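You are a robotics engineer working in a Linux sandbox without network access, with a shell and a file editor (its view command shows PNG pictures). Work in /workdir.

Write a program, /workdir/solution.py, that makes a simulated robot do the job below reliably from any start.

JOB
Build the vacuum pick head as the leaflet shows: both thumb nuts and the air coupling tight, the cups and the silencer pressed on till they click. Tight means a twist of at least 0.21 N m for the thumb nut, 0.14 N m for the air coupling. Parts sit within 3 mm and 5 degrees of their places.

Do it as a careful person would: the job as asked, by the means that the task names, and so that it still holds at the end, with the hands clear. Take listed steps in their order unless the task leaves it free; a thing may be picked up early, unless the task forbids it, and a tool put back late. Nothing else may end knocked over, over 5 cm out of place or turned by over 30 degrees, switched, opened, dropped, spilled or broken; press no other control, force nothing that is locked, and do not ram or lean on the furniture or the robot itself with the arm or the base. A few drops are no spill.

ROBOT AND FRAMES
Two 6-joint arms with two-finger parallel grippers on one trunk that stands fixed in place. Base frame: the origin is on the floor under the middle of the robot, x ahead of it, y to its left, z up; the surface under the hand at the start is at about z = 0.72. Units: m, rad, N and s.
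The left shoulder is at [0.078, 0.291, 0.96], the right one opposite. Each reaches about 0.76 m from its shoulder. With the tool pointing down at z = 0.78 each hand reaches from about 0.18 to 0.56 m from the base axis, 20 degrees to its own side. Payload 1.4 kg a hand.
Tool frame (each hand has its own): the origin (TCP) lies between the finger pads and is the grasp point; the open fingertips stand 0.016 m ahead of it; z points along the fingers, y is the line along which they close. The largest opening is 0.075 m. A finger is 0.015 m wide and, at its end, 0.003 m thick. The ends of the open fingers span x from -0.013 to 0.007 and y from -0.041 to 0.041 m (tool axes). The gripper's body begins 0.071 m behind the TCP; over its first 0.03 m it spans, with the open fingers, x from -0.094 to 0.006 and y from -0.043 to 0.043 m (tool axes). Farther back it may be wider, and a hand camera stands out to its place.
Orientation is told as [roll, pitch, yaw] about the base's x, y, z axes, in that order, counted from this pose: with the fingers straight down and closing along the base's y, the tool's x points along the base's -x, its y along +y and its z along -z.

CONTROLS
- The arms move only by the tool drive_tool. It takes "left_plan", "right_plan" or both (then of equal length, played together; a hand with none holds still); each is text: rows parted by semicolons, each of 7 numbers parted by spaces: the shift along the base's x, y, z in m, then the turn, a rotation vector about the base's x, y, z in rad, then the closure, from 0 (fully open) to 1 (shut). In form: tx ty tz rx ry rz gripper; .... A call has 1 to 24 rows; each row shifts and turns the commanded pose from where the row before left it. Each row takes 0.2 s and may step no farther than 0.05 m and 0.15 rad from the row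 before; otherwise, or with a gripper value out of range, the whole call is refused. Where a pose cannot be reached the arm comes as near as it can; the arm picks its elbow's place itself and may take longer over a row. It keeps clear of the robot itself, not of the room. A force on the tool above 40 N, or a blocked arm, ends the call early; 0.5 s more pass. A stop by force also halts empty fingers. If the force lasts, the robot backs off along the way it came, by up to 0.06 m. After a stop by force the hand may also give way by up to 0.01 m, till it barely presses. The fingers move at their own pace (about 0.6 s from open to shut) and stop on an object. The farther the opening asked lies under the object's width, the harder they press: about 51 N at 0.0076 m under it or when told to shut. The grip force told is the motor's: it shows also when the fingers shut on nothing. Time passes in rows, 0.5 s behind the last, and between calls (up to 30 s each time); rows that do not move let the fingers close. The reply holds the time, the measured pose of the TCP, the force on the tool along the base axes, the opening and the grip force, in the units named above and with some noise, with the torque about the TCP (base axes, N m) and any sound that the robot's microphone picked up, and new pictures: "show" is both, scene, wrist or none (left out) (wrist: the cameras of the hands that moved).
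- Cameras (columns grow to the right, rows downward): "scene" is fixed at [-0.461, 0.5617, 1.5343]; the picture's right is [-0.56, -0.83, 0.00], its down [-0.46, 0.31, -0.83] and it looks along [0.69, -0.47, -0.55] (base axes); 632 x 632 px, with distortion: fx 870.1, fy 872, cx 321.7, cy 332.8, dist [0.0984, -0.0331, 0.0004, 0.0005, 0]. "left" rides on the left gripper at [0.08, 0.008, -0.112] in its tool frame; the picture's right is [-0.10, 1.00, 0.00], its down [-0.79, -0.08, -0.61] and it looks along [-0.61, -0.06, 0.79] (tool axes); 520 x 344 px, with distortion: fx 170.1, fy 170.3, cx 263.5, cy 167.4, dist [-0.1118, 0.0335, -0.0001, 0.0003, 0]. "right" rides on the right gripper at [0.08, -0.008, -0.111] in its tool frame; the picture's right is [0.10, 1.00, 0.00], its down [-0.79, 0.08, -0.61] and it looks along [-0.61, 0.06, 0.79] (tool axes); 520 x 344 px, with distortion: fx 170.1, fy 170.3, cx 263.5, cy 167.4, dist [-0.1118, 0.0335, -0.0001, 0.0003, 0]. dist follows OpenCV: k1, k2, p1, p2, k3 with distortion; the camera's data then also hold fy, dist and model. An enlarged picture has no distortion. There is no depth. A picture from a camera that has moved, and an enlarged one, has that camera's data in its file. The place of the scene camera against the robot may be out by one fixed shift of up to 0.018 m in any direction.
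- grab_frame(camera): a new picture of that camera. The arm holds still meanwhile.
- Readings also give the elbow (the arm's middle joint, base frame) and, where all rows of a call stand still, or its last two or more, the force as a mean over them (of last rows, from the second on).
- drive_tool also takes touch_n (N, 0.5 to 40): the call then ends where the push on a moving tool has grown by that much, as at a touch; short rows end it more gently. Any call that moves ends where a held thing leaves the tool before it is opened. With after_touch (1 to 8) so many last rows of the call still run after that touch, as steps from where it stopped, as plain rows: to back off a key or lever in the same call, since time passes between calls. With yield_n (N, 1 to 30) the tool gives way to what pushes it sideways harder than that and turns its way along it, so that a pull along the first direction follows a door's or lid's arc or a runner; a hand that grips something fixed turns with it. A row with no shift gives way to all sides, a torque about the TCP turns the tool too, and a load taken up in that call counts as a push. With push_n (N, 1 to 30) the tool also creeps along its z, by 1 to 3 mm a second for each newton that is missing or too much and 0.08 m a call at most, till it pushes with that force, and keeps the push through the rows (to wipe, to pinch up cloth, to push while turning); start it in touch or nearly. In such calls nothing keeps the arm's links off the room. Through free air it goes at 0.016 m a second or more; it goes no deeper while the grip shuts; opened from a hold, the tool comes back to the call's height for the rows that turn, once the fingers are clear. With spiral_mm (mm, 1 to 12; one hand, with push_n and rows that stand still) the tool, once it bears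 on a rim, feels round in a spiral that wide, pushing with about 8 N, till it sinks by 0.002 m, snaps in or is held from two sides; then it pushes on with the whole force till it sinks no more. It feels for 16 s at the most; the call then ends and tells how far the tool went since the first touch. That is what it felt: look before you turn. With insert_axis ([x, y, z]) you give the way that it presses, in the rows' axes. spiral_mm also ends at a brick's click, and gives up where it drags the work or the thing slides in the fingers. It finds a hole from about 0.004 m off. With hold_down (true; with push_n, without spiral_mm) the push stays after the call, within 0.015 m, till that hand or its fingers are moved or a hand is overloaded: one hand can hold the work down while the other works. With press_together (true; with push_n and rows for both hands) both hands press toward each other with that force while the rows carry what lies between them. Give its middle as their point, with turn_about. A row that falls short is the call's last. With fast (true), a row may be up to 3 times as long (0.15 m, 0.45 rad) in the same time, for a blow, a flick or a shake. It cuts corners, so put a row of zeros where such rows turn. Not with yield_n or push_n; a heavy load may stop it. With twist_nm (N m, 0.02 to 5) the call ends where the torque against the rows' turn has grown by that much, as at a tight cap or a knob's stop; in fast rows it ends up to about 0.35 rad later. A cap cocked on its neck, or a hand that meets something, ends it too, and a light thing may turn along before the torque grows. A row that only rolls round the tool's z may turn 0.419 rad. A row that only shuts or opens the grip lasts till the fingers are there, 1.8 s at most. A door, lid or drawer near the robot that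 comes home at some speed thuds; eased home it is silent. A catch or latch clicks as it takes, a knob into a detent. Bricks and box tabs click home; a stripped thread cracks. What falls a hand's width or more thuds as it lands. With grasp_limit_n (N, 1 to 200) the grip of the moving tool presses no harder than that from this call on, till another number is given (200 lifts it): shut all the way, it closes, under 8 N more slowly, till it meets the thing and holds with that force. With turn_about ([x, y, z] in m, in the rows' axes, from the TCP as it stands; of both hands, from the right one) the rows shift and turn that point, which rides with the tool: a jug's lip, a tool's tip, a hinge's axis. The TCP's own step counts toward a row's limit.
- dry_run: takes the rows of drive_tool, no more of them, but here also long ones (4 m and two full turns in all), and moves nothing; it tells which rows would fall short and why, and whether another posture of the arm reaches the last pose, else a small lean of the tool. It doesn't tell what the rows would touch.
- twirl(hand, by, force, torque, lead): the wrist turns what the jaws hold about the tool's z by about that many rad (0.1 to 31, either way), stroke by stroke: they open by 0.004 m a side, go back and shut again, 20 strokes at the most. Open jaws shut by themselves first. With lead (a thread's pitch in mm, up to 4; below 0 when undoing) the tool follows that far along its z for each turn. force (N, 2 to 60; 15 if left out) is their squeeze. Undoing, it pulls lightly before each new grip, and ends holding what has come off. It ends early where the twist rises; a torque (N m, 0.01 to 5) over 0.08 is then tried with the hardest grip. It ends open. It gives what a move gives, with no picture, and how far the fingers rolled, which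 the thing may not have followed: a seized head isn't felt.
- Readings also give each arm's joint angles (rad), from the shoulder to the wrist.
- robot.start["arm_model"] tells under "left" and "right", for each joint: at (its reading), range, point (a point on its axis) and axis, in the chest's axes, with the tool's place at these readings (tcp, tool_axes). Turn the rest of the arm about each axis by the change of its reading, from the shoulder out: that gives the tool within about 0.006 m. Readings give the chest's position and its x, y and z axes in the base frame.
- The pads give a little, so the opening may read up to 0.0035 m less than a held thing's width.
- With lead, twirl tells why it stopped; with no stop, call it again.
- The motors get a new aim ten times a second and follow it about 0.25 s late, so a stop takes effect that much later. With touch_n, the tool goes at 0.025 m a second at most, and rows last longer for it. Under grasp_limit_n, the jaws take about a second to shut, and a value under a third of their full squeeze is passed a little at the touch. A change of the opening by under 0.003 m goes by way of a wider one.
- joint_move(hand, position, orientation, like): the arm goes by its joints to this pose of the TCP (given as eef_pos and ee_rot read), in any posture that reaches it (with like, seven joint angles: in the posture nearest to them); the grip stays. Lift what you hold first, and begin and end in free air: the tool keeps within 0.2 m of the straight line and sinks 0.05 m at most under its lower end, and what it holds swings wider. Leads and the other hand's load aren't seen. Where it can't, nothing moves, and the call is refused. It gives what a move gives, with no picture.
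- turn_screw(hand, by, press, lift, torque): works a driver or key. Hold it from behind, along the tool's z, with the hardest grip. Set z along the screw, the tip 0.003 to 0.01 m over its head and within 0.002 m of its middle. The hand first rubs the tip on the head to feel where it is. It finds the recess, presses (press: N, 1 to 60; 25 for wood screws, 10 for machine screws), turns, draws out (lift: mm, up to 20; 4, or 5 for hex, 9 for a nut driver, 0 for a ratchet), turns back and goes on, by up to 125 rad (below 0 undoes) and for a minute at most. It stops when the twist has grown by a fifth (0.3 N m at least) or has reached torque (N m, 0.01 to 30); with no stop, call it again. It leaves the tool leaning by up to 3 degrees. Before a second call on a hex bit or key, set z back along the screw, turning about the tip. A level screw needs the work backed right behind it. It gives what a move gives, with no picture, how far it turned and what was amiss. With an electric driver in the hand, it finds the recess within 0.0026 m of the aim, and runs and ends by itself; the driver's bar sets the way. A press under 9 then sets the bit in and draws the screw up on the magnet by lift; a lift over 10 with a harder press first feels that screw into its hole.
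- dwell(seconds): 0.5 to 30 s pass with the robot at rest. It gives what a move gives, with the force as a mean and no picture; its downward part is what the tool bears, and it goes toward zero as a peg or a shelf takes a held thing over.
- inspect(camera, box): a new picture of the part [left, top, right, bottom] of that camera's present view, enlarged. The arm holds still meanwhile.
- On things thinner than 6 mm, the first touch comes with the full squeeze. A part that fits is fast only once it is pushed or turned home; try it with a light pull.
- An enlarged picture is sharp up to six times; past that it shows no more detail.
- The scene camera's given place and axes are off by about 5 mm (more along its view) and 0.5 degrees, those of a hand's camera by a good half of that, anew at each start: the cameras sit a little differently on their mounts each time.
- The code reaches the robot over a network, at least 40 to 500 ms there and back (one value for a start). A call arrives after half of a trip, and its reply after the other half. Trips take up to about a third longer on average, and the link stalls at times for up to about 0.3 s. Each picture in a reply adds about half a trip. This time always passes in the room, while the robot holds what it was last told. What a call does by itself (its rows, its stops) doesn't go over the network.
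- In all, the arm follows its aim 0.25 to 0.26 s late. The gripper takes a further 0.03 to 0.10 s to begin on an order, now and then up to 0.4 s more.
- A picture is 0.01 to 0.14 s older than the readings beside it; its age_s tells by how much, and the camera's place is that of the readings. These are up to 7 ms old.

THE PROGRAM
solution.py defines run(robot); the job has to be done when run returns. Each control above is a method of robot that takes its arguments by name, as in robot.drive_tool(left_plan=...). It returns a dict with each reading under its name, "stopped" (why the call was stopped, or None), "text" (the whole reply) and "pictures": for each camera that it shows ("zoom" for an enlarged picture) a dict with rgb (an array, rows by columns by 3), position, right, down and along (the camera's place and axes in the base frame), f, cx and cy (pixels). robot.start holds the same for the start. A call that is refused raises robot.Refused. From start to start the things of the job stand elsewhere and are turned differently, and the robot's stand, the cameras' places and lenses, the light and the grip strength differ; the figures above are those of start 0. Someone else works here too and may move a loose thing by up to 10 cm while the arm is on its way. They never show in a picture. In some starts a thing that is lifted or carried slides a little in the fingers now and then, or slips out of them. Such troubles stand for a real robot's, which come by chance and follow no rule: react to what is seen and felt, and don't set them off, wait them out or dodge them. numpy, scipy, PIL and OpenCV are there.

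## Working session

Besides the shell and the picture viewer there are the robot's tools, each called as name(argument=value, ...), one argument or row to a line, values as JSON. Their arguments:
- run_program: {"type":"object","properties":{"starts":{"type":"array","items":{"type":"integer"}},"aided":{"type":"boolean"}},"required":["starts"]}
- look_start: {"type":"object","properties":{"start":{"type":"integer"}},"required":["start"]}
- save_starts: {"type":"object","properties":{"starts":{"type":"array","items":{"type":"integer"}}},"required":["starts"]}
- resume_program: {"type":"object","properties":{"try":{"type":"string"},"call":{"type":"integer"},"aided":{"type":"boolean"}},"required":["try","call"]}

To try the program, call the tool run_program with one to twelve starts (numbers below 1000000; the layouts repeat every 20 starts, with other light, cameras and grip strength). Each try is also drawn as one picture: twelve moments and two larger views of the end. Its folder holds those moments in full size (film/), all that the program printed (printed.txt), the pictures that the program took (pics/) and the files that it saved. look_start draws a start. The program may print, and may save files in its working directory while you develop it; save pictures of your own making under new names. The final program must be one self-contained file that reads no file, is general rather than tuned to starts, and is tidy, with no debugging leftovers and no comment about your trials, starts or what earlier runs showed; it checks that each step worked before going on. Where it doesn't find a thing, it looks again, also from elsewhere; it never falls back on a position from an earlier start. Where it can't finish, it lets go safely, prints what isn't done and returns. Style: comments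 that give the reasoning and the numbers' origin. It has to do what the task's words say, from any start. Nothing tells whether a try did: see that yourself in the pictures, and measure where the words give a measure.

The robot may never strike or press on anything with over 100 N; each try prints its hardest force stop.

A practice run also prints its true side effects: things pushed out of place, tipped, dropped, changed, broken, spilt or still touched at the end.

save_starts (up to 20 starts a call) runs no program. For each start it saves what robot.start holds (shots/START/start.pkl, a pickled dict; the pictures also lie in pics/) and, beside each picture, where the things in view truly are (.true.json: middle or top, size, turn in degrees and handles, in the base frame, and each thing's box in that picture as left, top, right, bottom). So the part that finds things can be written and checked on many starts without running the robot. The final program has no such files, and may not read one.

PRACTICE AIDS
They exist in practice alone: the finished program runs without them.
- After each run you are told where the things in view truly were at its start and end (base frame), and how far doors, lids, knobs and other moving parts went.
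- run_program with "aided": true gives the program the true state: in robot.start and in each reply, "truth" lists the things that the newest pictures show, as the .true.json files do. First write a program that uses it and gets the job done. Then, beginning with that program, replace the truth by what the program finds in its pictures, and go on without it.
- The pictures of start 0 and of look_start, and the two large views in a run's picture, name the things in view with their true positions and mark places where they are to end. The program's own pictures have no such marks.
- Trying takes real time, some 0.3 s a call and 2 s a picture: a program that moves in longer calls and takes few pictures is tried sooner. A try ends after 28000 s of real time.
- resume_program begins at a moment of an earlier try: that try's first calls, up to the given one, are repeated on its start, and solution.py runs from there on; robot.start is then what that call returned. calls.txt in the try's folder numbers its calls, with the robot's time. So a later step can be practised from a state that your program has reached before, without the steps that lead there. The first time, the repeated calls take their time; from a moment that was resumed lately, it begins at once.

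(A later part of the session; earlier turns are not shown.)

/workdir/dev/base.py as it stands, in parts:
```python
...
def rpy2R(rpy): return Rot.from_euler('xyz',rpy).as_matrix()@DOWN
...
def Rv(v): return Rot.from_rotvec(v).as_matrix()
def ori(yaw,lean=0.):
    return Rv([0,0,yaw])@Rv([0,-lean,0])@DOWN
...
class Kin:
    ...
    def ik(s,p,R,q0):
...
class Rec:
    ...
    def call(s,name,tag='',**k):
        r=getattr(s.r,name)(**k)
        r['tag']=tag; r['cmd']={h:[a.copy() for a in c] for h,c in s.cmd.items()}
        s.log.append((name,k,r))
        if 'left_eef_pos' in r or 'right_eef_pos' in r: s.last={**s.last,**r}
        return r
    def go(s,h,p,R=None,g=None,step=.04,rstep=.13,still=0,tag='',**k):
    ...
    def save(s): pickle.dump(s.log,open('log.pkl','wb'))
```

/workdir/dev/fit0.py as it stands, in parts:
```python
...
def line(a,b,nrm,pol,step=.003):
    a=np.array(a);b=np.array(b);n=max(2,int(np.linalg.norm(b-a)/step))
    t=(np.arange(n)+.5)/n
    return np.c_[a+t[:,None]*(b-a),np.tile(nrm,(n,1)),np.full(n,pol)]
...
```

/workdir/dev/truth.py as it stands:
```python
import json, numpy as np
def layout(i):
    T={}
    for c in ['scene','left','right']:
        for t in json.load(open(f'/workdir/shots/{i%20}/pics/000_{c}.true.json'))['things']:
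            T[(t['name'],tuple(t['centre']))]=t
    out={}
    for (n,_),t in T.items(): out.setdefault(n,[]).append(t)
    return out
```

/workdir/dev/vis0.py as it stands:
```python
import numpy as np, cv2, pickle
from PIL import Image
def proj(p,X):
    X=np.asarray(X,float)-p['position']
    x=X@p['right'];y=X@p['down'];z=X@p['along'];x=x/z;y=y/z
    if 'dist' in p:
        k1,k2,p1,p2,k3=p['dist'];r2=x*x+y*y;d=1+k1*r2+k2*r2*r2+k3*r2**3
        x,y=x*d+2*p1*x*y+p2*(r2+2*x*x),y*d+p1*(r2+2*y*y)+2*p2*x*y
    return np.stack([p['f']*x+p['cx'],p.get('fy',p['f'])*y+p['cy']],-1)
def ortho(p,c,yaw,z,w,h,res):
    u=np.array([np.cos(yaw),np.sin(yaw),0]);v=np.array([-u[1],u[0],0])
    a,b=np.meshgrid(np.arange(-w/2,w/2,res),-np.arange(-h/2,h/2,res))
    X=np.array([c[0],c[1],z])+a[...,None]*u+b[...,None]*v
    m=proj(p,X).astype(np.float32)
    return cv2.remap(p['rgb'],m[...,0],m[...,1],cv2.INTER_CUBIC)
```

View /workdir/view/o.png

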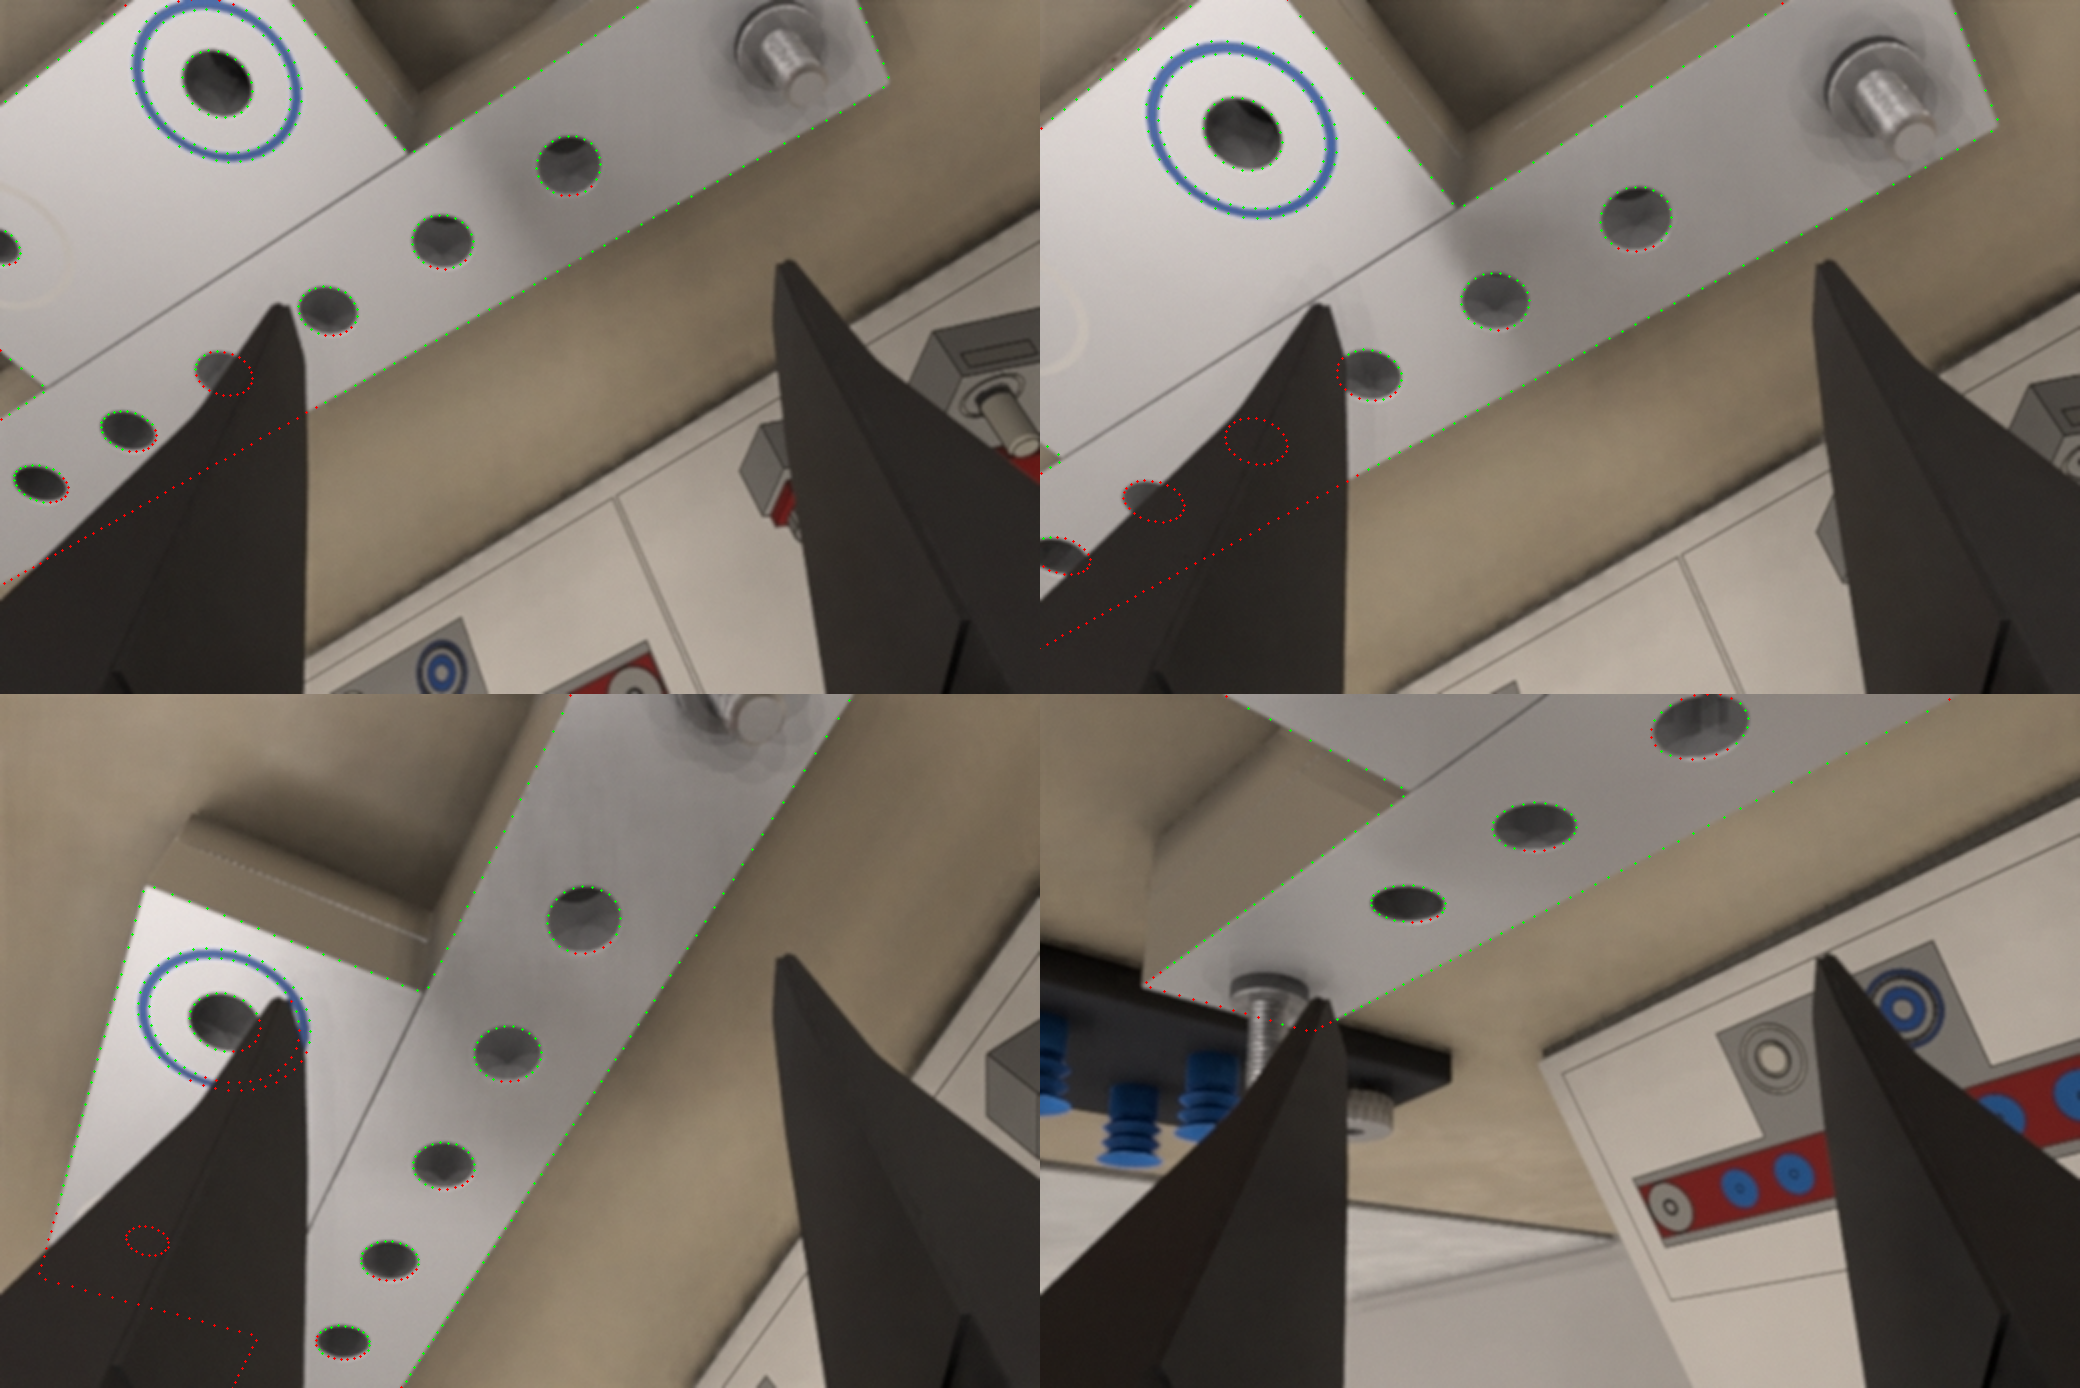

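```bash
cd /workdir; cat > dev/e2.py <<'E'
def run(robot):
    s=Rec(robot)
    try:
        s.call('inspect','finger',camera='scene',box=[195,130,395,300])
        s.call('inspect','finger',camera='scene',box=[195,195,300,300])
        s.call('inspect','finger',camera='scene',box=[200,150,305,255])
        m=[t for t in robot.start['truth'] if 'manifold' in t['name']][0]
        Rm=Rv([0,0,np.radians(m['yaw'])]);c=np.array(m['centre'])+Rm@[0,.026,0]
        studs=sorted([c+Rm@[x,0,0] for x in(-.126,.126)],key=lambda p:p[1])
        for h,p,by in(('right',studs[0],-.3),('left',studs[1],.3)):
            yaw=np.arctan2(p[1]-by,p[0]-.06);R=ori(yaw,.55 if h=='right' else .3)
            p=np.array([p[0],p[1],.778])
            s.go(h,p+[-.03,0,.12],R,g=.5)
            r=s.go(h,p+[0,0,.03],show='both')
            r=s.go(h,p)
            e=p-r[h+'_eef_pos'];r=s.go(h,p+e,show='both')
            r=s.go(h,p+e,g=1);print(r[h+'_gripper_width'],r[h+'_gripper_force'])
            for i in range(6):
                r=s.go(h,s.cmd[h][0]+[-.015,0,0],step=.008);print(np.round(s.cmd[h][0],4),r[h+'_eef_pos'],r[h+'_ee_rot'],r[h+'_force'],r['stopped'])
            r=s.go(h,r[h+'_eef_pos'],show='both')
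            s.go(h,s.cmd[h][0],g=.5)
            s.go(h,s.cmd[h][0]+[0,0,.08])
            r=s.go(h,[.3,by,.95],ori(0),show='both')
            m=[t for t in r['truth'] if 'manifold' in t['name']][0];print(m)
            Rm=Rv([0,0,np.radians(m['yaw'])]);c=np.array(m['centre'])+Rm@[0,.026,0]
            studs[1][:]=sorted([c+Rm@[x,0,0] for x in(-.126,.126)],key=lambda p:p[1])[1]
    finally: s.save()
E
cat dev/base.py dev/e2.py > solution.py
```

```text
(no output)
```

run_program(
  starts=[9],
  aided=true,
)

```text
start 9: the program ran to its end; ended at 37 s after 33 calls; force stops 0; side effects: none; picture: runs/005_start9/film.png
truly, at the start (base frame, m): vacuum manifold middle [0.526, -0.011, 0.749], turned -71.0 degrees; brass stem middle [0.533, 0.27, 0.759], turned -88.0 degrees; brass stem middle [0.535, 0.221, 0.759], turned -88.0 degrees; brass stem middle [0.583, 0.273, 0.759], turned -88.0 degrees; brass stem middle [0.585, 0.223, 0.759], turned -88.0 degrees; brass stem middle [0.633, 0.275, 0.759], turned -88.0 degrees; brass stem middle [0.635, 0.225, 0.759], turned -88.0 degrees; keeper plate middle [0.376, 0.063, 0.74], turned -78.0 degrees; suction cup middle [0.373, -0.295, 0.744], turned -83.0 degrees; suction cup middle [0.379, -0.345, 0.744], turned -83.0 degrees; suction cup middle [0.423, -0.289, 0.744], turned -83.0 degrees; suction cup middle [0.429, -0.339, 0.744], turned -83.0 degrees; suction cup middle [0.473, -0.283, 0.744], turned -83.0 degrees; suction cup middle [0.479, -0.333, 0.744], turned -83.0 degrees; thumb nut middle [0.522, -0.277, 0.739], turned -83.0 degrees; thumb nut middle [0.528, -0.327, 0.739], turned -83.0 degrees
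truly, at the end (base frame, m): vacuum manifold middle [0.468, -0.005, 0.749], turned -72.0 degrees; brass stem middle [0.533, 0.27, 0.759], turned -88.0 degrees; brass stem middle [0.535, 0.221, 0.759], turned -88.0 degrees; brass stem middle [0.583, 0.273, 0.759], turned -88.0 degrees; brass stem middle [0.585, 0.223, 0.759], turned -88.0 degrees; brass stem middle [0.633, 0.275, 0.759], turned -88.0 degrees; brass stem middle [0.635, 0.225, 0.759], turned -88.0 degrees; keeper plate middle [0.376, 0.063, 0.74], turned -78.0 degrees; suction cup middle [0.373, -0.295, 0.744], turned -83.0 degrees; suction cup middle [0.379, -0.345, 0.744], turned -83.0 degrees; suction cup middle [0.423, -0.289, 0.744], turned -83.0 degrees; suction cup middle [0.429, -0.339, 0.744], turned -83.0 degrees; suction cup middle [0.473, -0.283, 0.744], turned -83.0 degrees; suction cup middle [0.479, -0.333, 0.744], turned -83.0 degrees; thumb nut middle [0.522, -0.277, 0.739], turned -83.0 degrees; thumb nut middle [0.528, -0.327, 0.739], turned -83.0 degrees
0.0153 50.8
[ 0.5771 -0.1233  0.7746] [0.5889, -0.1181, 0.7794] [0.005, -0.6, 0.323] [10.5, 3.7, 0.5] None
[ 0.5621 -0.1233  0.7746] [0.5757, -0.1214, 0.7795] [0.0, -0.604, 0.318] [11.0, 3.4, 0.2] None
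[ 0.5471 -0.1233  0.7746] [0.5619, -0.1248, 0.7792] [-0.005, -0.604, 0.307] [6.8, 2.5, -0.1] None
[ 0.5321 -0.1233  0.7746] [0.545, -0.1273, 0.7787] [-0.014, -0.592, 0.316] [8.2, 1.3, 0.6] None
[ 0.5171 -0.1233  0.7746] [0.5321, -0.1281, 0.7789] [-0.023, -0.595, 0.314] [5.6, -0.1, -0.1] None
[ 0.5021 -0.1233  0.7746] [0.5193, -0.129, 0.7789] [-0.021, -0.606, 0.298] [10.4, 1.8, 0.8] None
{'name': 'vacuum manifold', 'centre': [0.495, -0.01, 0.749], 'size': [0.284, 0.092, 0.058], 'yaw': -89.0, 'tilt': 0, 'foot_top_z': [0.72, 0.778]}
0.0074 50.5
[0.5042 0.1191 0.7753] [0.5156, 0.1111, 0.78] [0.003, -0.349, -0.384] [4.8, -2.6, 1.4] None
[0.4892 0.1191 0.7753] [0.5078, 0.1111, 0.7805] [0.004, -0.374, -0.373] [9.8, -3.5, -0.5] None
[0.4742 0.1191 0.7753] [0.4928, 0.1136, 0.7803] [0.005, -0.372, -0.366] [6.3, -1.6, 0.1] None
[0.4592 0.1191 0.7753] [0.4787, 0.1145, 0.7802] [0.005, -0.373, -0.37] [5.3, -1.3, 0.0] None
[0.4442 0.1191 0.7753] [0.4617, 0.1144, 0.7803] [0.006, -0.367, -0.374] [4.9, -0.3, -0.1] None
[0.4292 0.1191 0.7753] [0.4472, 0.1137, 0.7802] [0.005, -0.365, -0.375] [8.5, -2.6, -0.1] None
{'name': 'vacuum manifold', 'centre': [0.468, -0.005, 0.749], 'size': [0.284, 0.092, 0.058], 'yaw': -72.0, 'tilt': 0, 'foot_top_z': [0.72, 0.778]}
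```

```bash
cd /workdir/dev; python3 -c "
from fit0 import *
L=pickle.load(open('../runs/005_start9/log.pkl','rb'))
S=L[0][2];p=L[1][2]['pictures']['zoom']
R=rpy2R(S['right_ee_rot']);t=np.array(S['right_eef_pos']);print(t,S['right_ee_rot'],p['position'])
res=.0002
a,b=np.meshgrid(np.arange(.03,-.11,-res),np.arange(-.1,.04,res))
X=t+a[...,None]*R[:,0]+b[...,None]*R[:,2]-0.0375*R[:,1]
m=proj(p,X).astype(np.float32);o=cv2.remap(p['rgb'],m[...,0],m[...,1],cv2.INTER_CUBIC)
o=np.clip(o*1.7,0,255).astype(np.uint8)
for i in range(0,700,50):
    cv2.line(o,(i,0),(i,700),(255,0,0) if i==150 else (0,160,160),1);cv2.line(o,(0,i),(700,i),(255,0,0) if i==500 else (0,160,160),1)
W=[r['pictures'] for n,k,r in L[1:] if n=='drive_tool' and r.get('pictures')]
print([list(w) for w in W])
w=np.vstack([W[1]['right']['rgb'],W[2]['right']['rgb']]);w=np.vstack([w,np.zeros((12,520,3),np.uint8)])
Image.fromarray(np.hstack([o[:700,:700],w,cv2.resize(W[2]['scene']['rgb'],(700,700))])).save('../view/o.png')
"
```

```text
[ 0.2576 -0.4706  1.0184] [-0.015, 0.003, -0.002] [ 0.2446 -0.9013  1.0863]
[['scene', 'right'], ['scene', 'right'], ['scene', 'right'], ['scene', 'right'], ['scene', 'left'], ['scene', 'left'], ['scene', 'left'], ['scene', 'left']]
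```

View /workdir/view/o.png

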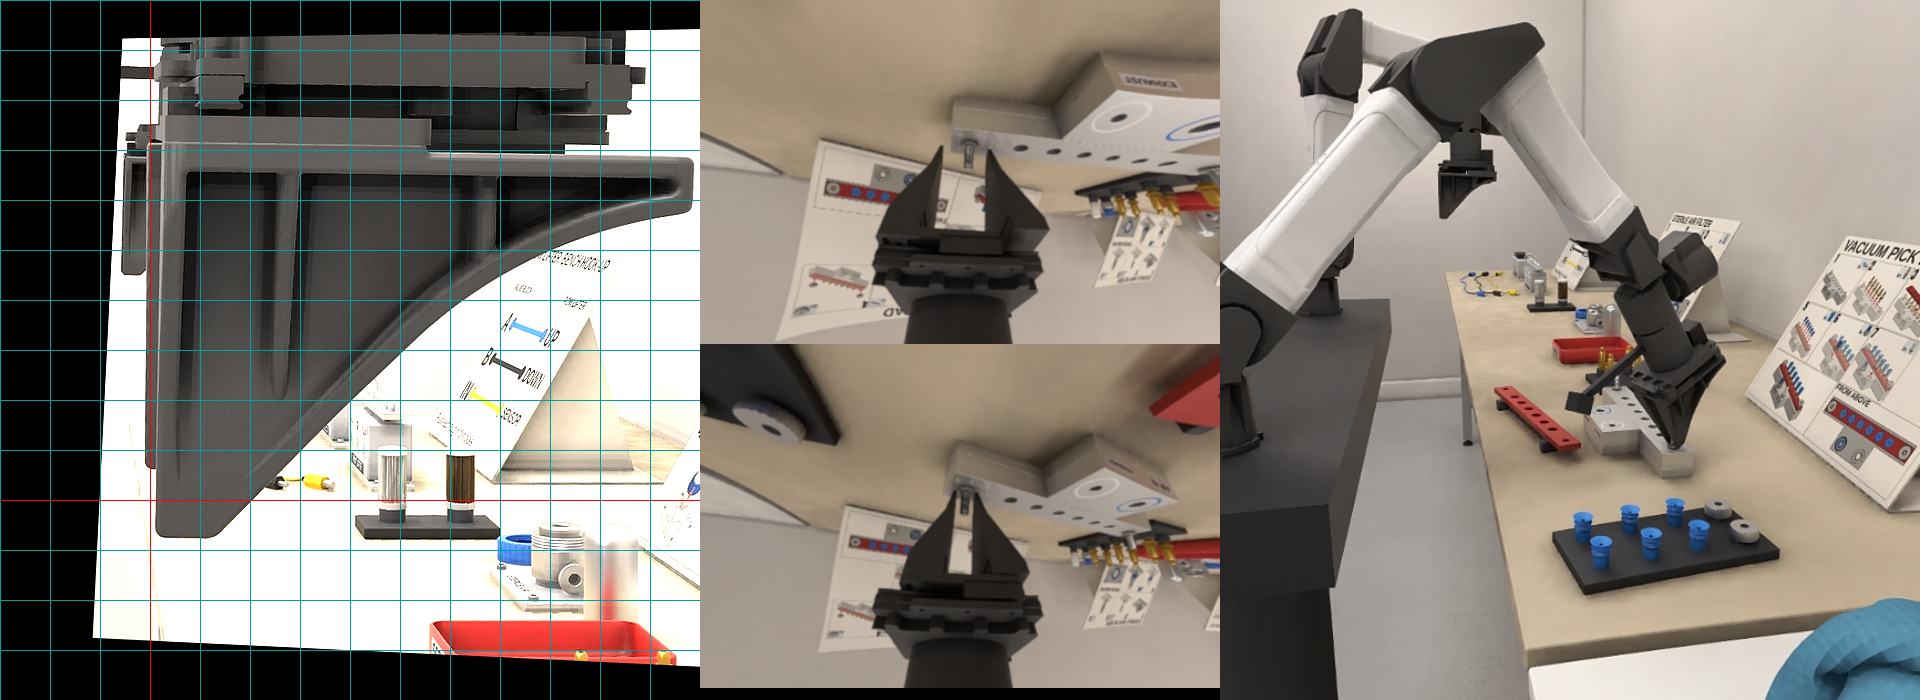

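```bash
cd /workdir; cat > dev/e3.py <<'E'
def run(robot):
    s=Rec(robot);rng=np.random.default_rng(1)
    try:
        m=[t for t in robot.start['truth'] if 'manifold' in t['name']][0]
        Rm=Rv([0,0,np.radians(m['yaw'])]);c=np.array(m['centre'])+Rm@[0,.026,0]
        for h,by in(('right',-.3),('left',.3)): s.go(h,[.25,by*1.4,.97],ori(0))
        for h,by in(('right',-.3),('left',.3)):
            K=Kin(robot.start,h)
            for g in (0,.5,.84,1,0):
                s.go(h,[.33,by*.6,.93],ori(0),g=g,still=4)
                s.call('inspect','finger',camera=h,box=[206,110,380,225] if h=='left' else [147,110,321,225])
            n=0
            while n<22:
                p=c+[rng.uniform(-.05,.02),rng.uniform(-.12,.12),0];p[2]=rng.uniform(.815,.89)
                rad=np.arctan2(p[1]-by,p[0]-.06);R=ori(rad+rng.uniform(-1.3,1.3),rng.uniform(-.15,.5))
                q,e=K.ik(p,R,[.5,.9,1.2,.8,1.57,0] if h=='left' else [.5,.9,1.2,.8,1.57,0])
                if e>1e-5 or q[2]<.75 or (q<K.rng[:,0]+.1).any() or (q>K.rng[:,1]-.1).any(): continue
                n+=1
                s.go(h,p,R)
                s.go(h,p+rng.normal(0,.003,3))
                s.call('dwell',seconds=.5)
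                s.call('inspect','zoom',camera=h,box=[153,50,373,196])
                if n%4==0:
                    s.call('dwell',seconds=.5)
                    s.call('inspect','zoom',camera=h,box=[176,70,350,185])
            s.go(h,s.cmd[h][0]+[0,0,.05]);s.go(h,[.25,by*1.4,.97],ori(0))
    finally: s.save()
E
cat dev/base.py dev/e3.py > solution.py
```

```text
(no output)
```

run_program(
  starts=[2,13,5,16],
  aided=true,
)

```text
start 2: the program ran to its end; ended at 244 s after 222 calls; force stops 0; side effects: none; picture: runs/006_start2/film.png
truly, at the start (base frame, m): vacuum manifold middle [0.422, 0.02, 0.749], turned -107.0 degrees; brass stem middle [0.317, 0.26, 0.759], turned -89.0 degrees; brass stem middle [0.318, 0.21, 0.759], turned -89.0 degrees; brass stem middle [0.367, 0.261, 0.759], turned -89.0 degrees; brass stem middle [0.385, 0.218, 0.759], turned -169.0 degrees; brass stem middle [0.417, 0.262, 0.759], turned -89.0 degrees; brass stem middle [0.418, 0.212, 0.759], turned -89.0 degrees; keeper plate middle [0.243, 0.059, 0.74], turned -89.0 degrees; suction cup middle [0.254, -0.202, 0.744], turned -121.0 degrees; suction cup middle [0.229, -0.245, 0.744], turned -121.0 degrees; suction cup middle [0.297, -0.228, 0.744], turned -121.0 degrees; suction cup middle [0.271, -0.271, 0.744], turned -121.0 degrees; suction cup middle [0.34, -0.254, 0.744], turned -121.0 degrees; suction cup middle [0.3, -0.302, 0.744], turned -153.0 degrees; thumb nut middle [0.383, -0.279, 0.739], turned -121.0 degrees; thumb nut middle [0.357, -0.322, 0.739], turned -121.0 degrees
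truly, at the end (base frame, m): vacuum manifold middle [0.422, 0.02, 0.749], turned -107.0 degrees; brass stem middle [0.317, 0.26, 0.759], turned -89.0 degrees; brass stem middle [0.318, 0.21, 0.759], turned -89.0 degrees; brass stem middle [0.367, 0.261, 0.759], turned -89.0 degrees; brass stem middle [0.385, 0.218, 0.759], turned -169.0 degrees; brass stem middle [0.417, 0.262, 0.759], turned -89.0 degrees; brass stem middle [0.418, 0.212, 0.759], turned -89.0 degrees; keeper plate middle [0.243, 0.059, 0.74], turned -89.0 degrees; suction cup middle [0.254, -0.202, 0.744], turned -121.0 degrees; suction cup middle [0.229, -0.245, 0.744], turned -121.0 degrees; suction cup middle [0.297, -0.228, 0.744], turned -121.0 degrees; suction cup middle [0.271, -0.271, 0.744], turned -121.0 degrees; suction cup middle [0.34, -0.254, 0.744], turned -121.0 degrees; suction cup middle [0.3, -0.302, 0.744], turned -153.0 degrees; thumb nut middle [0.383, -0.279, 0.739], turned -121.0 degrees; thumb nut middle [0.357, -0.322, 0.739], turned -121.0 degrees

start 13: the program ran to its end; ended at 217 s after 222 calls; force stops 0; side effects: none; picture: runs/006_start13/film.png
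truly, at the start (base frame, m): vacuum manifold middle [0.478, 0.029, 0.749], turned 86.0 degrees; brass stem middle [0.352, 0.302, 0.759], turned -59.0 degrees; brass stem middle [0.378, 0.259, 0.759], turned -59.0 degrees; brass stem middle [0.395, 0.328, 0.759], turned -59.0 degrees; brass stem middle [0.42, 0.285, 0.759], turned -59.0 degrees; brass stem middle [0.437, 0.354, 0.759], turned -59.0 degrees; brass stem middle [0.47, 0.325, 0.759], turned -36.0 degrees; keeper plate middle [0.288, 0.002, 0.74], turned -86.0 degrees; suction cup middle [0.381, -0.188, 0.744], turned -106.0 degrees; suction cup middle [0.367, -0.236, 0.744], turned -106.0 degrees; suction cup middle [0.441, -0.226, 0.741], turned -131.0 degrees; suction cup middle [0.415, -0.25, 0.744], turned -106.0 degrees; suction cup middle [0.477, -0.215, 0.744], turned -106.0 degrees; suction cup middle [0.463, -0.263, 0.744], turned -106.0 degrees; thumb nut middle [0.525, -0.229, 0.739], turned -106.0 degrees; thumb nut middle [0.512, -0.277, 0.739], turned -106.0 degrees
truly, at the end (base frame, m): vacuum manifold middle [0.478, 0.029, 0.749], turned 86.0 degrees; brass stem middle [0.352, 0.302, 0.759], turned -59.0 degrees; brass stem middle [0.378, 0.259, 0.759], turned -59.0 degrees; brass stem middle [0.395, 0.328, 0.759], turned -59.0 degrees; brass stem middle [0.42, 0.285, 0.759], turned -59.0 degrees; brass stem middle [0.437, 0.354, 0.759], turned -59.0 degrees; brass stem middle [0.47, 0.325, 0.759], turned -36.0 degrees; keeper plate middle [0.288, 0.002, 0.74], turned -86.0 degrees; suction cup middle [0.381, -0.188, 0.744], turned -106.0 degrees; suction cup middle [0.367, -0.236, 0.744], turned -106.0 degrees; suction cup middle [0.441, -0.226, 0.741], turned -131.0 degrees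; suction cup middle [0.415, -0.25, 0.744], turned -106.0 degrees; suction cup middle [0.477, -0.215, 0.744], turned -106.0 degrees; suction cup middle [0.463, -0.263, 0.744], turned -106.0 degrees; thumb nut middle [0.525, -0.229, 0.739], turned -106.0 degrees; thumb nut middle [0.512, -0.277, 0.739], turned -106.0 degrees

start 5: the program ran to its end; ended at 279 s after 222 calls; force stops 0; side effects: none; picture: runs/006_start5/film.png
truly, at the start (base frame, m): vacuum manifold middle [0.422, -0.031, 0.749], turned -102.0 degrees; brass stem middle [0.411, 0.287, 0.759], turned -80.0 degrees; brass stem middle [0.419, 0.238, 0.759], turned -80.0 degrees; brass stem middle [0.46, 0.295, 0.759], turned -80.0 degrees; brass stem middle [0.469, 0.246, 0.759], turned -80.0 degrees; brass stem middle [0.51, 0.304, 0.759], turned -80.0 degrees; brass stem middle [0.518, 0.254, 0.759], turned -80.0 degrees; keeper plate middle [0.263, 0.033, 0.74], turned -90.0 degrees; suction cup middle [0.278, -0.243, 0.744], turned -92.0 degrees; suction cup middle [0.276, -0.293, 0.744], turned -92.0 degrees; suction cup middle [0.317, -0.233, 0.744], turned 133.0 degrees; suction cup middle [0.326, -0.295, 0.744], turned -92.0 degrees; suction cup middle [0.378, -0.247, 0.744], turned -92.0 degrees; suction cup middle [0.376, -0.297, 0.744], turned -92.0 degrees; thumb nut middle [0.428, -0.249, 0.739], turned -92.0 degrees; thumb nut middle [0.426, -0.299, 0.739], turned -92.0 degrees
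truly, at the end (base frame, m): vacuum manifold middle [0.422, -0.031, 0.749], turned -102.0 degrees; brass stem middle [0.411, 0.287, 0.759], turned -80.0 degrees; brass stem middle [0.419, 0.238, 0.759], turned -80.0 degrees; brass stem middle [0.46, 0.295, 0.759], turned -80.0 degrees; brass stem middle [0.469, 0.246, 0.759], turned -80.0 degrees; brass stem middle [0.51, 0.304, 0.759], turned -80.0 degrees; brass stem middle [0.518, 0.254, 0.759], turned -80.0 degrees; keeper plate middle [0.263, 0.033, 0.74], turned -90.0 degrees; suction cup middle [0.278, -0.243, 0.744], turned -92.0 degrees; suction cup middle [0.276, -0.293, 0.744], turned -92.0 degrees; suction cup middle [0.317, -0.233, 0.744], turned 133.0 degrees; suction cup middle [0.326, -0.295, 0.744], turned -92.0 degrees; suction cup middle [0.378, -0.247, 0.744], turned -92.0 degrees; suction cup middle [0.376, -0.297, 0.744], turned -92.0 degrees; thumb nut middle [0.428, -0.249, 0.739], turned -92.0 degrees; thumb nut middle [0.426, -0.299, 0.739], turned -92.0 degrees

start 16: the program ran to its end; ended at 231 s after 222 calls; force stops 0; side effects: none; picture: runs/006_start16/film.png
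truly, at the start (base frame, m): vacuum manifold middle [0.466, 0.006, 0.749], turned -76.0 degrees; brass stem middle [0.372, 0.268, 0.759], turned -92.0 degrees; brass stem middle [0.37, 0.218, 0.759], turned -92.0 degrees; brass stem middle [0.422, 0.266, 0.759], turned -92.0 degrees; brass stem middle [0.42, 0.216, 0.759], turned -92.0 degrees; brass stem middle [0.472, 0.264, 0.759], turned -92.0 degrees; brass stem middle [0.47, 0.214, 0.759], turned -92.0 degrees; keeper plate middle [0.275, -0.032, 0.74], turned -101.0 degrees; suction cup middle [0.368, -0.271, 0.744], turned -77.0 degrees; suction cup middle [0.38, -0.319, 0.744], turned -77.0 degrees; suction cup middle [0.417, -0.259, 0.744], turned -77.0 degrees; suction cup middle [0.428, -0.308, 0.744], turned -77.0 degrees; suction cup middle [0.466, -0.248, 0.744], turned -77.0 degrees; suction cup middle [0.477, -0.296, 0.744], turned -77.0 degrees; thumb nut middle [0.514, -0.236, 0.739], turned -77.0 degrees; thumb nut middle [0.526, -0.285, 0.739], turned -77.0 degrees
truly, at the end (base frame, m): vacuum manifold middle [0.466, 0.006, 0.749], turned -76.0 degrees; brass stem middle [0.372, 0.268, 0.759], turned -92.0 degrees; brass stem middle [0.37, 0.218, 0.759], turned -92.0 degrees; brass stem middle [0.422, 0.266, 0.759], turned -92.0 degrees; brass stem middle [0.42, 0.216, 0.759], turned -92.0 degrees; brass stem middle [0.472, 0.264, 0.759], turned -92.0 degrees; brass stem middle [0.47, 0.214, 0.759], turned -92.0 degrees; keeper plate middle [0.275, -0.032, 0.74], turned -101.0 degrees; suction cup middle [0.368, -0.271, 0.744], turned -77.0 degrees; suction cup middle [0.38, -0.319, 0.744], turned -77.0 degrees; suction cup middle [0.417, -0.259, 0.744], turned -77.0 degrees; suction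 cup middle [0.428, -0.308, 0.744], turned -77.0 degrees; suction cup middle [0.466, -0.248, 0.744], turned -77.0 degrees; suction cup middle [0.477, -0.296, 0.744], turned -77.0 degrees; thumb nut middle [0.514, -0.236, 0.739], turned -77.0 degrees; thumb nut middle [0.526, -0.285, 0.739], turned -77.0 degrees
```

```bash
cd /workdir/dev; cat > prof.py <<'E'
from fit0 import *
def side(p,uv,z,h=.07,w=.036,res=.0001):
    d=p['along']+(uv[0]-p['cx'])/p['f']*p['right']+(uv[1]-p['cy'])/p['f']*p['down']
    P=p['position']+d*(z-p['position'][2])/d[2]
    e=np.array([-d[1],d[0],0]);e/=-np.linalg.norm(e)
    a,b=np.meshgrid(np.arange(-w/2,w/2,res),np.arange(.795,.795-h,-res))
    X=P*[1,1,0]+a[...,None]*e+b[...,None]*[0,0,1.]
    m=proj(p,X).astype(np.float32);o=cv2.remap(p['rgb'],m[...,0],m[...,1],cv2.INTER_CUBIC)
    o=(255*(o/255.)**.7).astype(np.uint8)
    for i in range(0,o.shape[0],50):
        cv2.line(o,(0,i),(25,i),(255,0,0),1);cv2.line(o,(160,i),(200,i),(255,0,0),1);cv2.putText(o,'%d'%(795-i//10),(0,i-2),0,.4,(255,255,0))
    for x in range(30,360,50): cv2.line(o,(x,0),(x,15),(255,0,0),1)
    print(P.round(4),np.degrees(np.arcsin(-d[2]/np.linalg.norm(d))))
    return o
L=lambda s:pickle.load(open(f'../runs/003_start{s}/z.pkl','rb'))
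a=L(3);b=L(9)
ims=[side(a[1],(853-632,1333-1264),.786),side(a[0],(185,1510-1264),.776),side(a[0],(328,1396-1264),.780),side(b[0],(927-632,413),.756),side(b[1],(1705-1264,330),.747)]
Image.fromarray(np.hstack(ims)).save('../view/o.png')
E
python3 prof.py
```

```text
[0.3536 0.2321 0.786 ] 25.06191811188528
[0.4628 0.2685 0.776 ] 25.23228225864313
[0.4572 0.2159 0.78  ] 24.066394379618814
[ 0.3893 -0.3296  0.756 ] 29.252441132441696
[ 0.5418 -0.3129  0.747 ] 27.237068016759864
```

View /workdir/view/o.png

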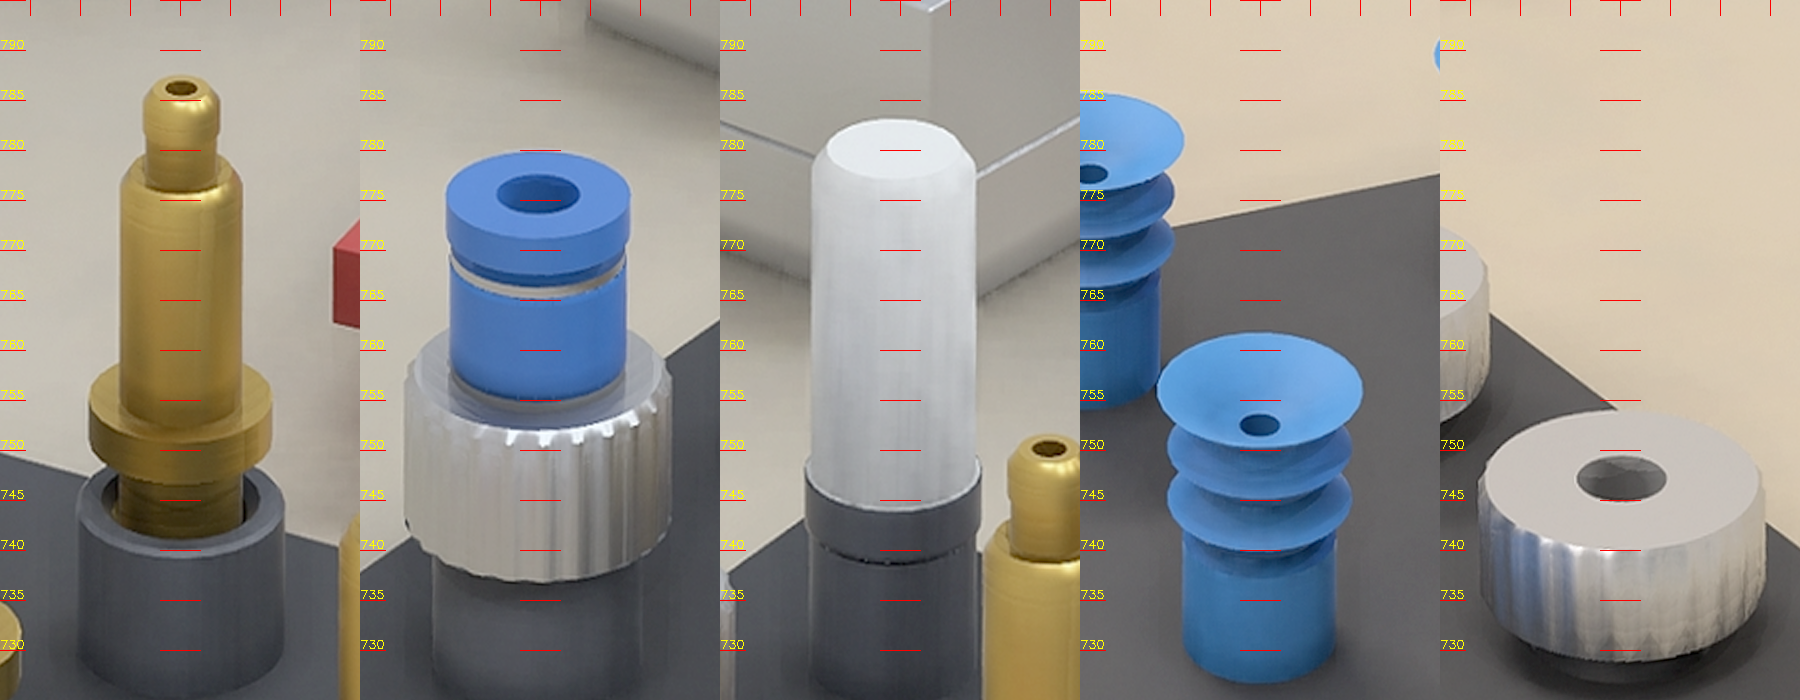

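```bash
mkdir -p /workdir/src; cd /workdir/src; cat > p10_geometry.py <<'E'
import math

import cv2
import numpy as np
from scipy.ndimage import map_coordinates
from scipy.spatial.transform import Rotation

MM = 0.001
DEG = math.pi / 180
UP = np.array([0.0, 0.0, 1.0])
DOWN = np.diag([-1.0, 1.0, -1.0])  # the tool's axes at roll = pitch = yaw = 0
inv = np.linalg.inv
norm = np.linalg.norm


# ---------------------------------------------------------------- poses (4 x 4 matrices)

def turn(vector):
    """Rotation matrix of a rotation vector."""
    return cv2.Rodrigues(np.asarray(vector, float))[0]


def turn_of(matrix):
    """Rotation vector of a rotation matrix."""
    return Rotation.from_matrix(matrix).as_rotvec()


def pose(place=(0, 0, 0), axes=None):
    result = np.eye(4)
    result[:3, 3] = place
    if axes is not None:
        result[:3, :3] = axes
    return result


def flat_pose(x, y, z, yaw):
    return pose((x, y, z), turn(UP * yaw))


def nudge(frame, step):
    """The frame after a step (shift, turn) along and about its own axes."""
    return frame @ pose(step[:3], turn(step[3:]))


def step_between(first, second):
    """The step for which nudge(first, step) is second."""
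    change = inv(first) @ second
    return np.r_[change[:3, 3], turn_of(change[:3, :3])]


def shifted(frame, shift):
    """The frame moved along the base's axes."""
    return pose(frame[:3, 3] + shift, frame[:3, :3])


def carry(frame, points):
    return np.asarray(points) @ frame[:3, :3].T + frame[:3, 3]


def unit(vectors):
    return vectors / np.maximum(norm(vectors, axis=-1, keepdims=True), 1e-12)


def wrap(angle):
    return (angle + math.pi) % (2 * math.pi) - math.pi


def heading(vector):
    return math.atan2(vector[1], vector[0])


def tool_axes(yaw, lean):
    """Fingers down with the closing line level, then leant to point toward yaw."""
    return turn(UP * yaw) @ turn((0, -lean, 0)) @ DOWN


def spread(shift, angle):
    """Covariance of a step, from standard deviations in mm and degrees (one or three each)."""
    return np.diag(np.r_[np.ones(3) * shift * MM, np.ones(3) * angle * DEG] ** 2)
E
cat > ../dev/vis1.py <<'E'
import sys; sys.path.insert(0,'/workdir/src')
from p10_geometry import *
import pickle
from PIL import Image
LUM,METAL,BRASS,RED,BLUE=range(5)
MIX=np.array([[1/3,1/3,1/3],[-1,0,1],[0,1,-1],[1,-4/3,1/3],[-4/3,0,1]],np.float32)
def table_tint(rgb):
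    c=rgb.reshape(-1,3).astype(float)+1
    k=(c[:,0]>70)&(c[:,0]<250)&(c[:,2]/c[:,0]>.55)&(c[:,2]/c[:,0]<.86)&(c[:,1]/c[:,0]>.75)&(c[:,1]>c[:,2])
    return np.median(c[k]/c[k,:1],0),k.mean()
class Shot:
    def __init__(s,p,tint):
        s.rgb=p['rgb'];s.f=p['f'];s.c=np.array([p['cx'],p['cy']])
        im=s.rgb.astype(np.float32)/np.float32(tint);im/=np.percentile(im.mean(2),75)
        s.ch=np.moveaxis(cv2.GaussianBlur(im,(0,0),.7)@MIX.T,2,0)
        s.cam=pose(p['position'],Rotation.from_matrix(np.c_[p['right'],p['down'],p['along']]).as_matrix())
    def px(s,X): return X[...,:2]/np.maximum(X[...,2:],.01)*s.f+s.c
def circle(c,r,n,ch,sg):
    a=np.arange(n)*2*np.pi/n;N=np.c_[np.cos(a),np.sin(a),0*a]
    return np.c_[np.array(c)*MM+r*MM*N,np.cross(UP,N),N,np.full(n,ch),np.full(n,sg)]
def outline(C,ch,step=3):
    out=[]
    for a,b in zip(C,C[1:]+C[:1]):
        a=np.r_[a,0.];b=np.r_[b,0.];n=int(norm(b-a)/step);t=(np.arange(n)+.5)/n;d=unit(b-a)
        out.append(np.c_[(a+t[:,None]*(b-a))*MM,np.tile(np.r_[d,np.cross(d,UP),ch,-1],(n,1))])
    return np.vstack(out)
HX=[-80,-48,-16,16,48,80]
def man_edges(rh=6.6,rs=4.6,ro=16,ri=14,hw=20,hl=142,bw=54,bd=72,px_=32,py=52,pitch=32):
    return np.vstack([circle((x*pitch/32,0,0),rh,24,LUM,1) for x in HX]+[circle((-px_,-py,0),rh,24,LUM,1),circle((px_,-py,0),rs,18,LUM,1),circle((-px_,-py,0),ro,32,BLUE,-1),circle((-px_,-py,0),ri,32,BLUE,1),
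     outline([(hl,hw),(-hl,hw),(-hl,-hw),(-bw,-hw),(-bw,-bd),(bw,-bd),(bw,-hw),(hl,-hw)],METAL)])
MAN=man_edges()
def search(shot,T,E,span=.03,yaws=np.arange(-9,10,3)*DEG,res=.001):
    half=.16+span;g=np.arange(-half,half,res);a,b=np.meshgrid(g,g)
    m=shot.px(carry(T,np.stack([a,b,0*a],-1))).astype(np.float32)
    inside=cv2.erode(cv2.remap(np.ones(shot.rgb.shape[:2],np.uint8),m[...,0],m[...,1],cv2.INTER_NEAREST),np.ones((7,7)))
    F={}
    for ch in np.unique(E[:,9]).astype(int):
        o=cv2.GaussianBlur(cv2.remap(shot.ch[ch],m[...,0],m[...,1],cv2.INTER_LINEAR),(0,0),1.5)
        gx,gy=cv2.Sobel(o,-1,1,0)/8,cv2.Sobel(o,-1,0,1)/8;mg=np.hypot(gx,gy)+(.04 if ch==LUM else .02)
        F[ch]=(gx/mg*inside,gy/mg*inside)
    n=int(.16/res);best=(-1,)
    for yw in yaws:
        R=turn(UP*yw);P=np.round(E[:,:3]@R.T/res).astype(int)+n;N=E[:,6:9]@R.T*E[:,10:];S=0
        for ch in F:
            k=E[:,9]==ch
            for j in(0,1):
                t=np.zeros((2*n+1,2*n+1),np.float32);np.add.at(t,(P[k,1],P[k,0]),N[k,j]);S=S+cv2.matchTemplate(F[ch][j],t,cv2.TM_CCORR)
        _,v,_,loc=cv2.minMaxLoc(S)
        if v>best[0]:best=(v,T@flat_pose(g[loc[0]+n],g[loc[1]+n],0,yw))
    return best
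def fit(shot,T0,E,cov,ranges=(8,5,3,2),mask=None):
    T=T0;W=inv(cov)
    for rg in ranges:
        X=carry(T,E[:,:3]);u=shot.px(X);tg=unit(shot.px(X+E[:,3:6]@T[:3,:3].T*1e-4)-u);n=np.c_[tg[:,1],-tg[:,0]]
        n*=np.sign(((shot.px(X+E[:,6:9]@T[:3,:3].T*1e-4)-u)*n).sum(1))[:,None]
        s=np.arange(-rg-1,rg+1.01,.5);S=u[:,None]+s[None,:,None]*n[:,None]
        V=map_coordinates(shot.ch,[np.broadcast_to(E[:,9:10],S.shape[:2]),S[...,1],S[...,0]],order=1,cval=np.nan)
        vis=np.isfinite(V).all(1)
        if mask is not None: vis&=map_coordinates(mask,u[:,::-1].T,order=0)==0
        V=np.nan_to_num(V);G=(V[:,2:]-V[:,:-2])*E[:,10:];s=s[1:-1]
        i=G[:,1:-1].argmax(1)+1;k=np.arange(len(i));a,b,c=G[k,i-1],G[k,i],G[k,i+1]
        ok=vis&(b>.015)&(b>=a)&(b>=c)
        tgt=u+n*(s[i]+.25*(a-c)/np.minimum(a-2*b+c,-1e-6))[:,None]
        for it in range(3):
            X=carry(T,E[:,:3]);u=shot.px(X);r=((tgt-u)*n).sum(1)
            g=np.c_[n*shot.f,-((u-shot.c)*n).sum(1)]/np.maximum(X[:,2:],.01)@T[:3,:3];Jc=np.c_[g,np.cross(E[:,:3],g)]
            w=ok/(1+(r/(rg/3))**2)**2
            H=Jc.T@(Jc*w[:,None]);T=nudge(T,np.linalg.solve(H+W,Jc.T@(w*r)-W@step_between(T0,T)))
    good=ok&(np.abs(r)<1)
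    return dict(T=T,H=H,good=good,vis=vis,u=u,r=r,ok=ok)
def draw(shot,f,z=2):
    im=cv2.resize(shot.rgb,None,fx=z,fy=z,interpolation=cv2.INTER_CUBIC)
    for q,g,v in zip(f['u'],f['good'],f['vis']):
        if v: cv2.circle(im,tuple(int(round(x)) for x in ((q+.5)*z-.5)),1 if z>1 else 0,(0,255,0) if g else (255,0,0),-1)
    return im
def read_pose(r,h): return pose(r[h+'_eef_pos'],Rotation.from_euler('xyz',r[h+'_ee_rot']).as_matrix()@DOWN)
E
cd ../dev; cat > a3.py <<'E'
from vis1 import *
from truth import layout
import time
np.set_printoptions(suppress=True,precision=2,linewidth=170)
out={}
for st in (2,13,5,16):
    L=pickle.load(open(f'../runs/006_start{st}/log.pkl','rb'));m=layout(st)['vacuum manifold'][0]
    TM=flat_pose(*m['centre'][:2],.754,m['yaw']*DEG)@pose((0,.026,0))
    D=[];show=[];t0=time.time()
    tints={h:np.array([table_tint(r['pictures']['zoom']['rgb'])[0] for n,k,r in L[1:] if n=='inspect' and k['camera']==h]) for h in('left','right')}
    print(st,{h:(np.median(t,0),t.std(0)*10) for h,t in tints.items()})
    moves=[]
    for n,k,r in L[1:]:
        if n!='inspect': last=r;moves.append(r)
        elif r['tag']=='zoom':
            h=k['camera'];sh=Shot(r['pictures']['zoom'],np.median(tints[h],0))
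            v,T=search(sh,inv(sh.cam)@TM,MAN)
            dark=cv2.dilate(cv2.morphologyEx((sh.ch[LUM]<.45).astype(np.uint8),cv2.MORPH_OPEN,np.ones((35,35))),np.ones((13,13)))
            f=fit(sh,T,MAN,spread(10,5),ranges=(10,7,5,3,2,2),mask=dark)
            D.append(dict(h=h,T=f['T'],H=f['H'],cam=sh.cam,read=read_pose(last,h),q=np.array(last[h+'_joint angles']),cmd=last['cmd'][h],ng=f['good'].sum(),nv=f['vis'].sum(),prev=[np.array(x[h+'_joint angles']) for x in moves[-4:-1]],pic=r['pictures']['zoom'],tint=np.median(tints[h],0),mask=dark))
            show.append(draw(sh,f,1))
    print(time.time()-t0,[(int(d['ng']),int(100*d['ng']/d['nv'])) for d in D][::3], min(d['ng']/d['nv'] for d in D))
    out[st]=(L[0][2],TM,D)
pickle.dump(out,open('cal.pkl','wb'))
E
python3 a3.py
```

```text
2 {'left': (array([1.  , 0.89, 0.74]), array([0.  , 0.02, 0.05])), 'right': (array([1.  , 0.89, 0.74]), array([0.  , 0.03, 0.03]))}
9.361276865005493 [(297, 97), (381, 97), (310, 97), (282, 94), (416, 93), (226, 100), (444, 98), (419, 99), (190, 98), (394, 98), (355, 98), (83, 97), (443, 98), (485, 99), (298, 99), (433, 100), (463, 98), (274, 99)] 0.930648769574944
13 {'left': (array([1.  , 0.93, 0.81]), array([0.  , 0.01, 0.03])), 'right': (array([1.  , 0.94, 0.83]), array([0.  , 0.02, 0.02]))}
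8.919140577316284 [(378, 96), (397, 100), (371, 99), (406, 99), (403, 99), (419, 99), (452, 96), (481, 96), (294, 98), (422, 92), (342, 98), (403, 94), (389, 100), (372, 94), (455, 99), (376, 96), (339, 98), (390, 92)] 0.8775100401606426
5 {'left': (array([1.  , 0.96, 0.82]), array([0.  , 0.01, 0.03])), 'right': (array([1.  , 0.91, 0.76]), array([0.  , 0.01, 0.04]))}
8.885915994644165 [(404, 98), (419, 99), (446, 91), (143, 100), (391, 96), (433, 98), (204, 99), (411, 98), (152, 100), (418, 99), (321, 99), (345, 100), (283, 98), (450, 98), (288, 99), (406, 99), (464, 98), (378, 99)] 0.9195876288659793
16 {'left': (array([1.  , 0.99, 0.85]), array([0.  , 0.1 , 0.04])), 'right': (array([1.  , 0.9 , 0.75]), array([0.  , 0.01, 0.03]))}
8.868598222732544 [(394, 100), (232, 98), (362, 98), (255, 98), (417, 99), (199, 99), (484, 100), (493, 98), (267, 98), (372, 99), (289, 97), (494, 99), (211, 99), (430, 100), (453, 98), (423, 97), (380, 98), (349, 97)] 0.9581497797356828
```

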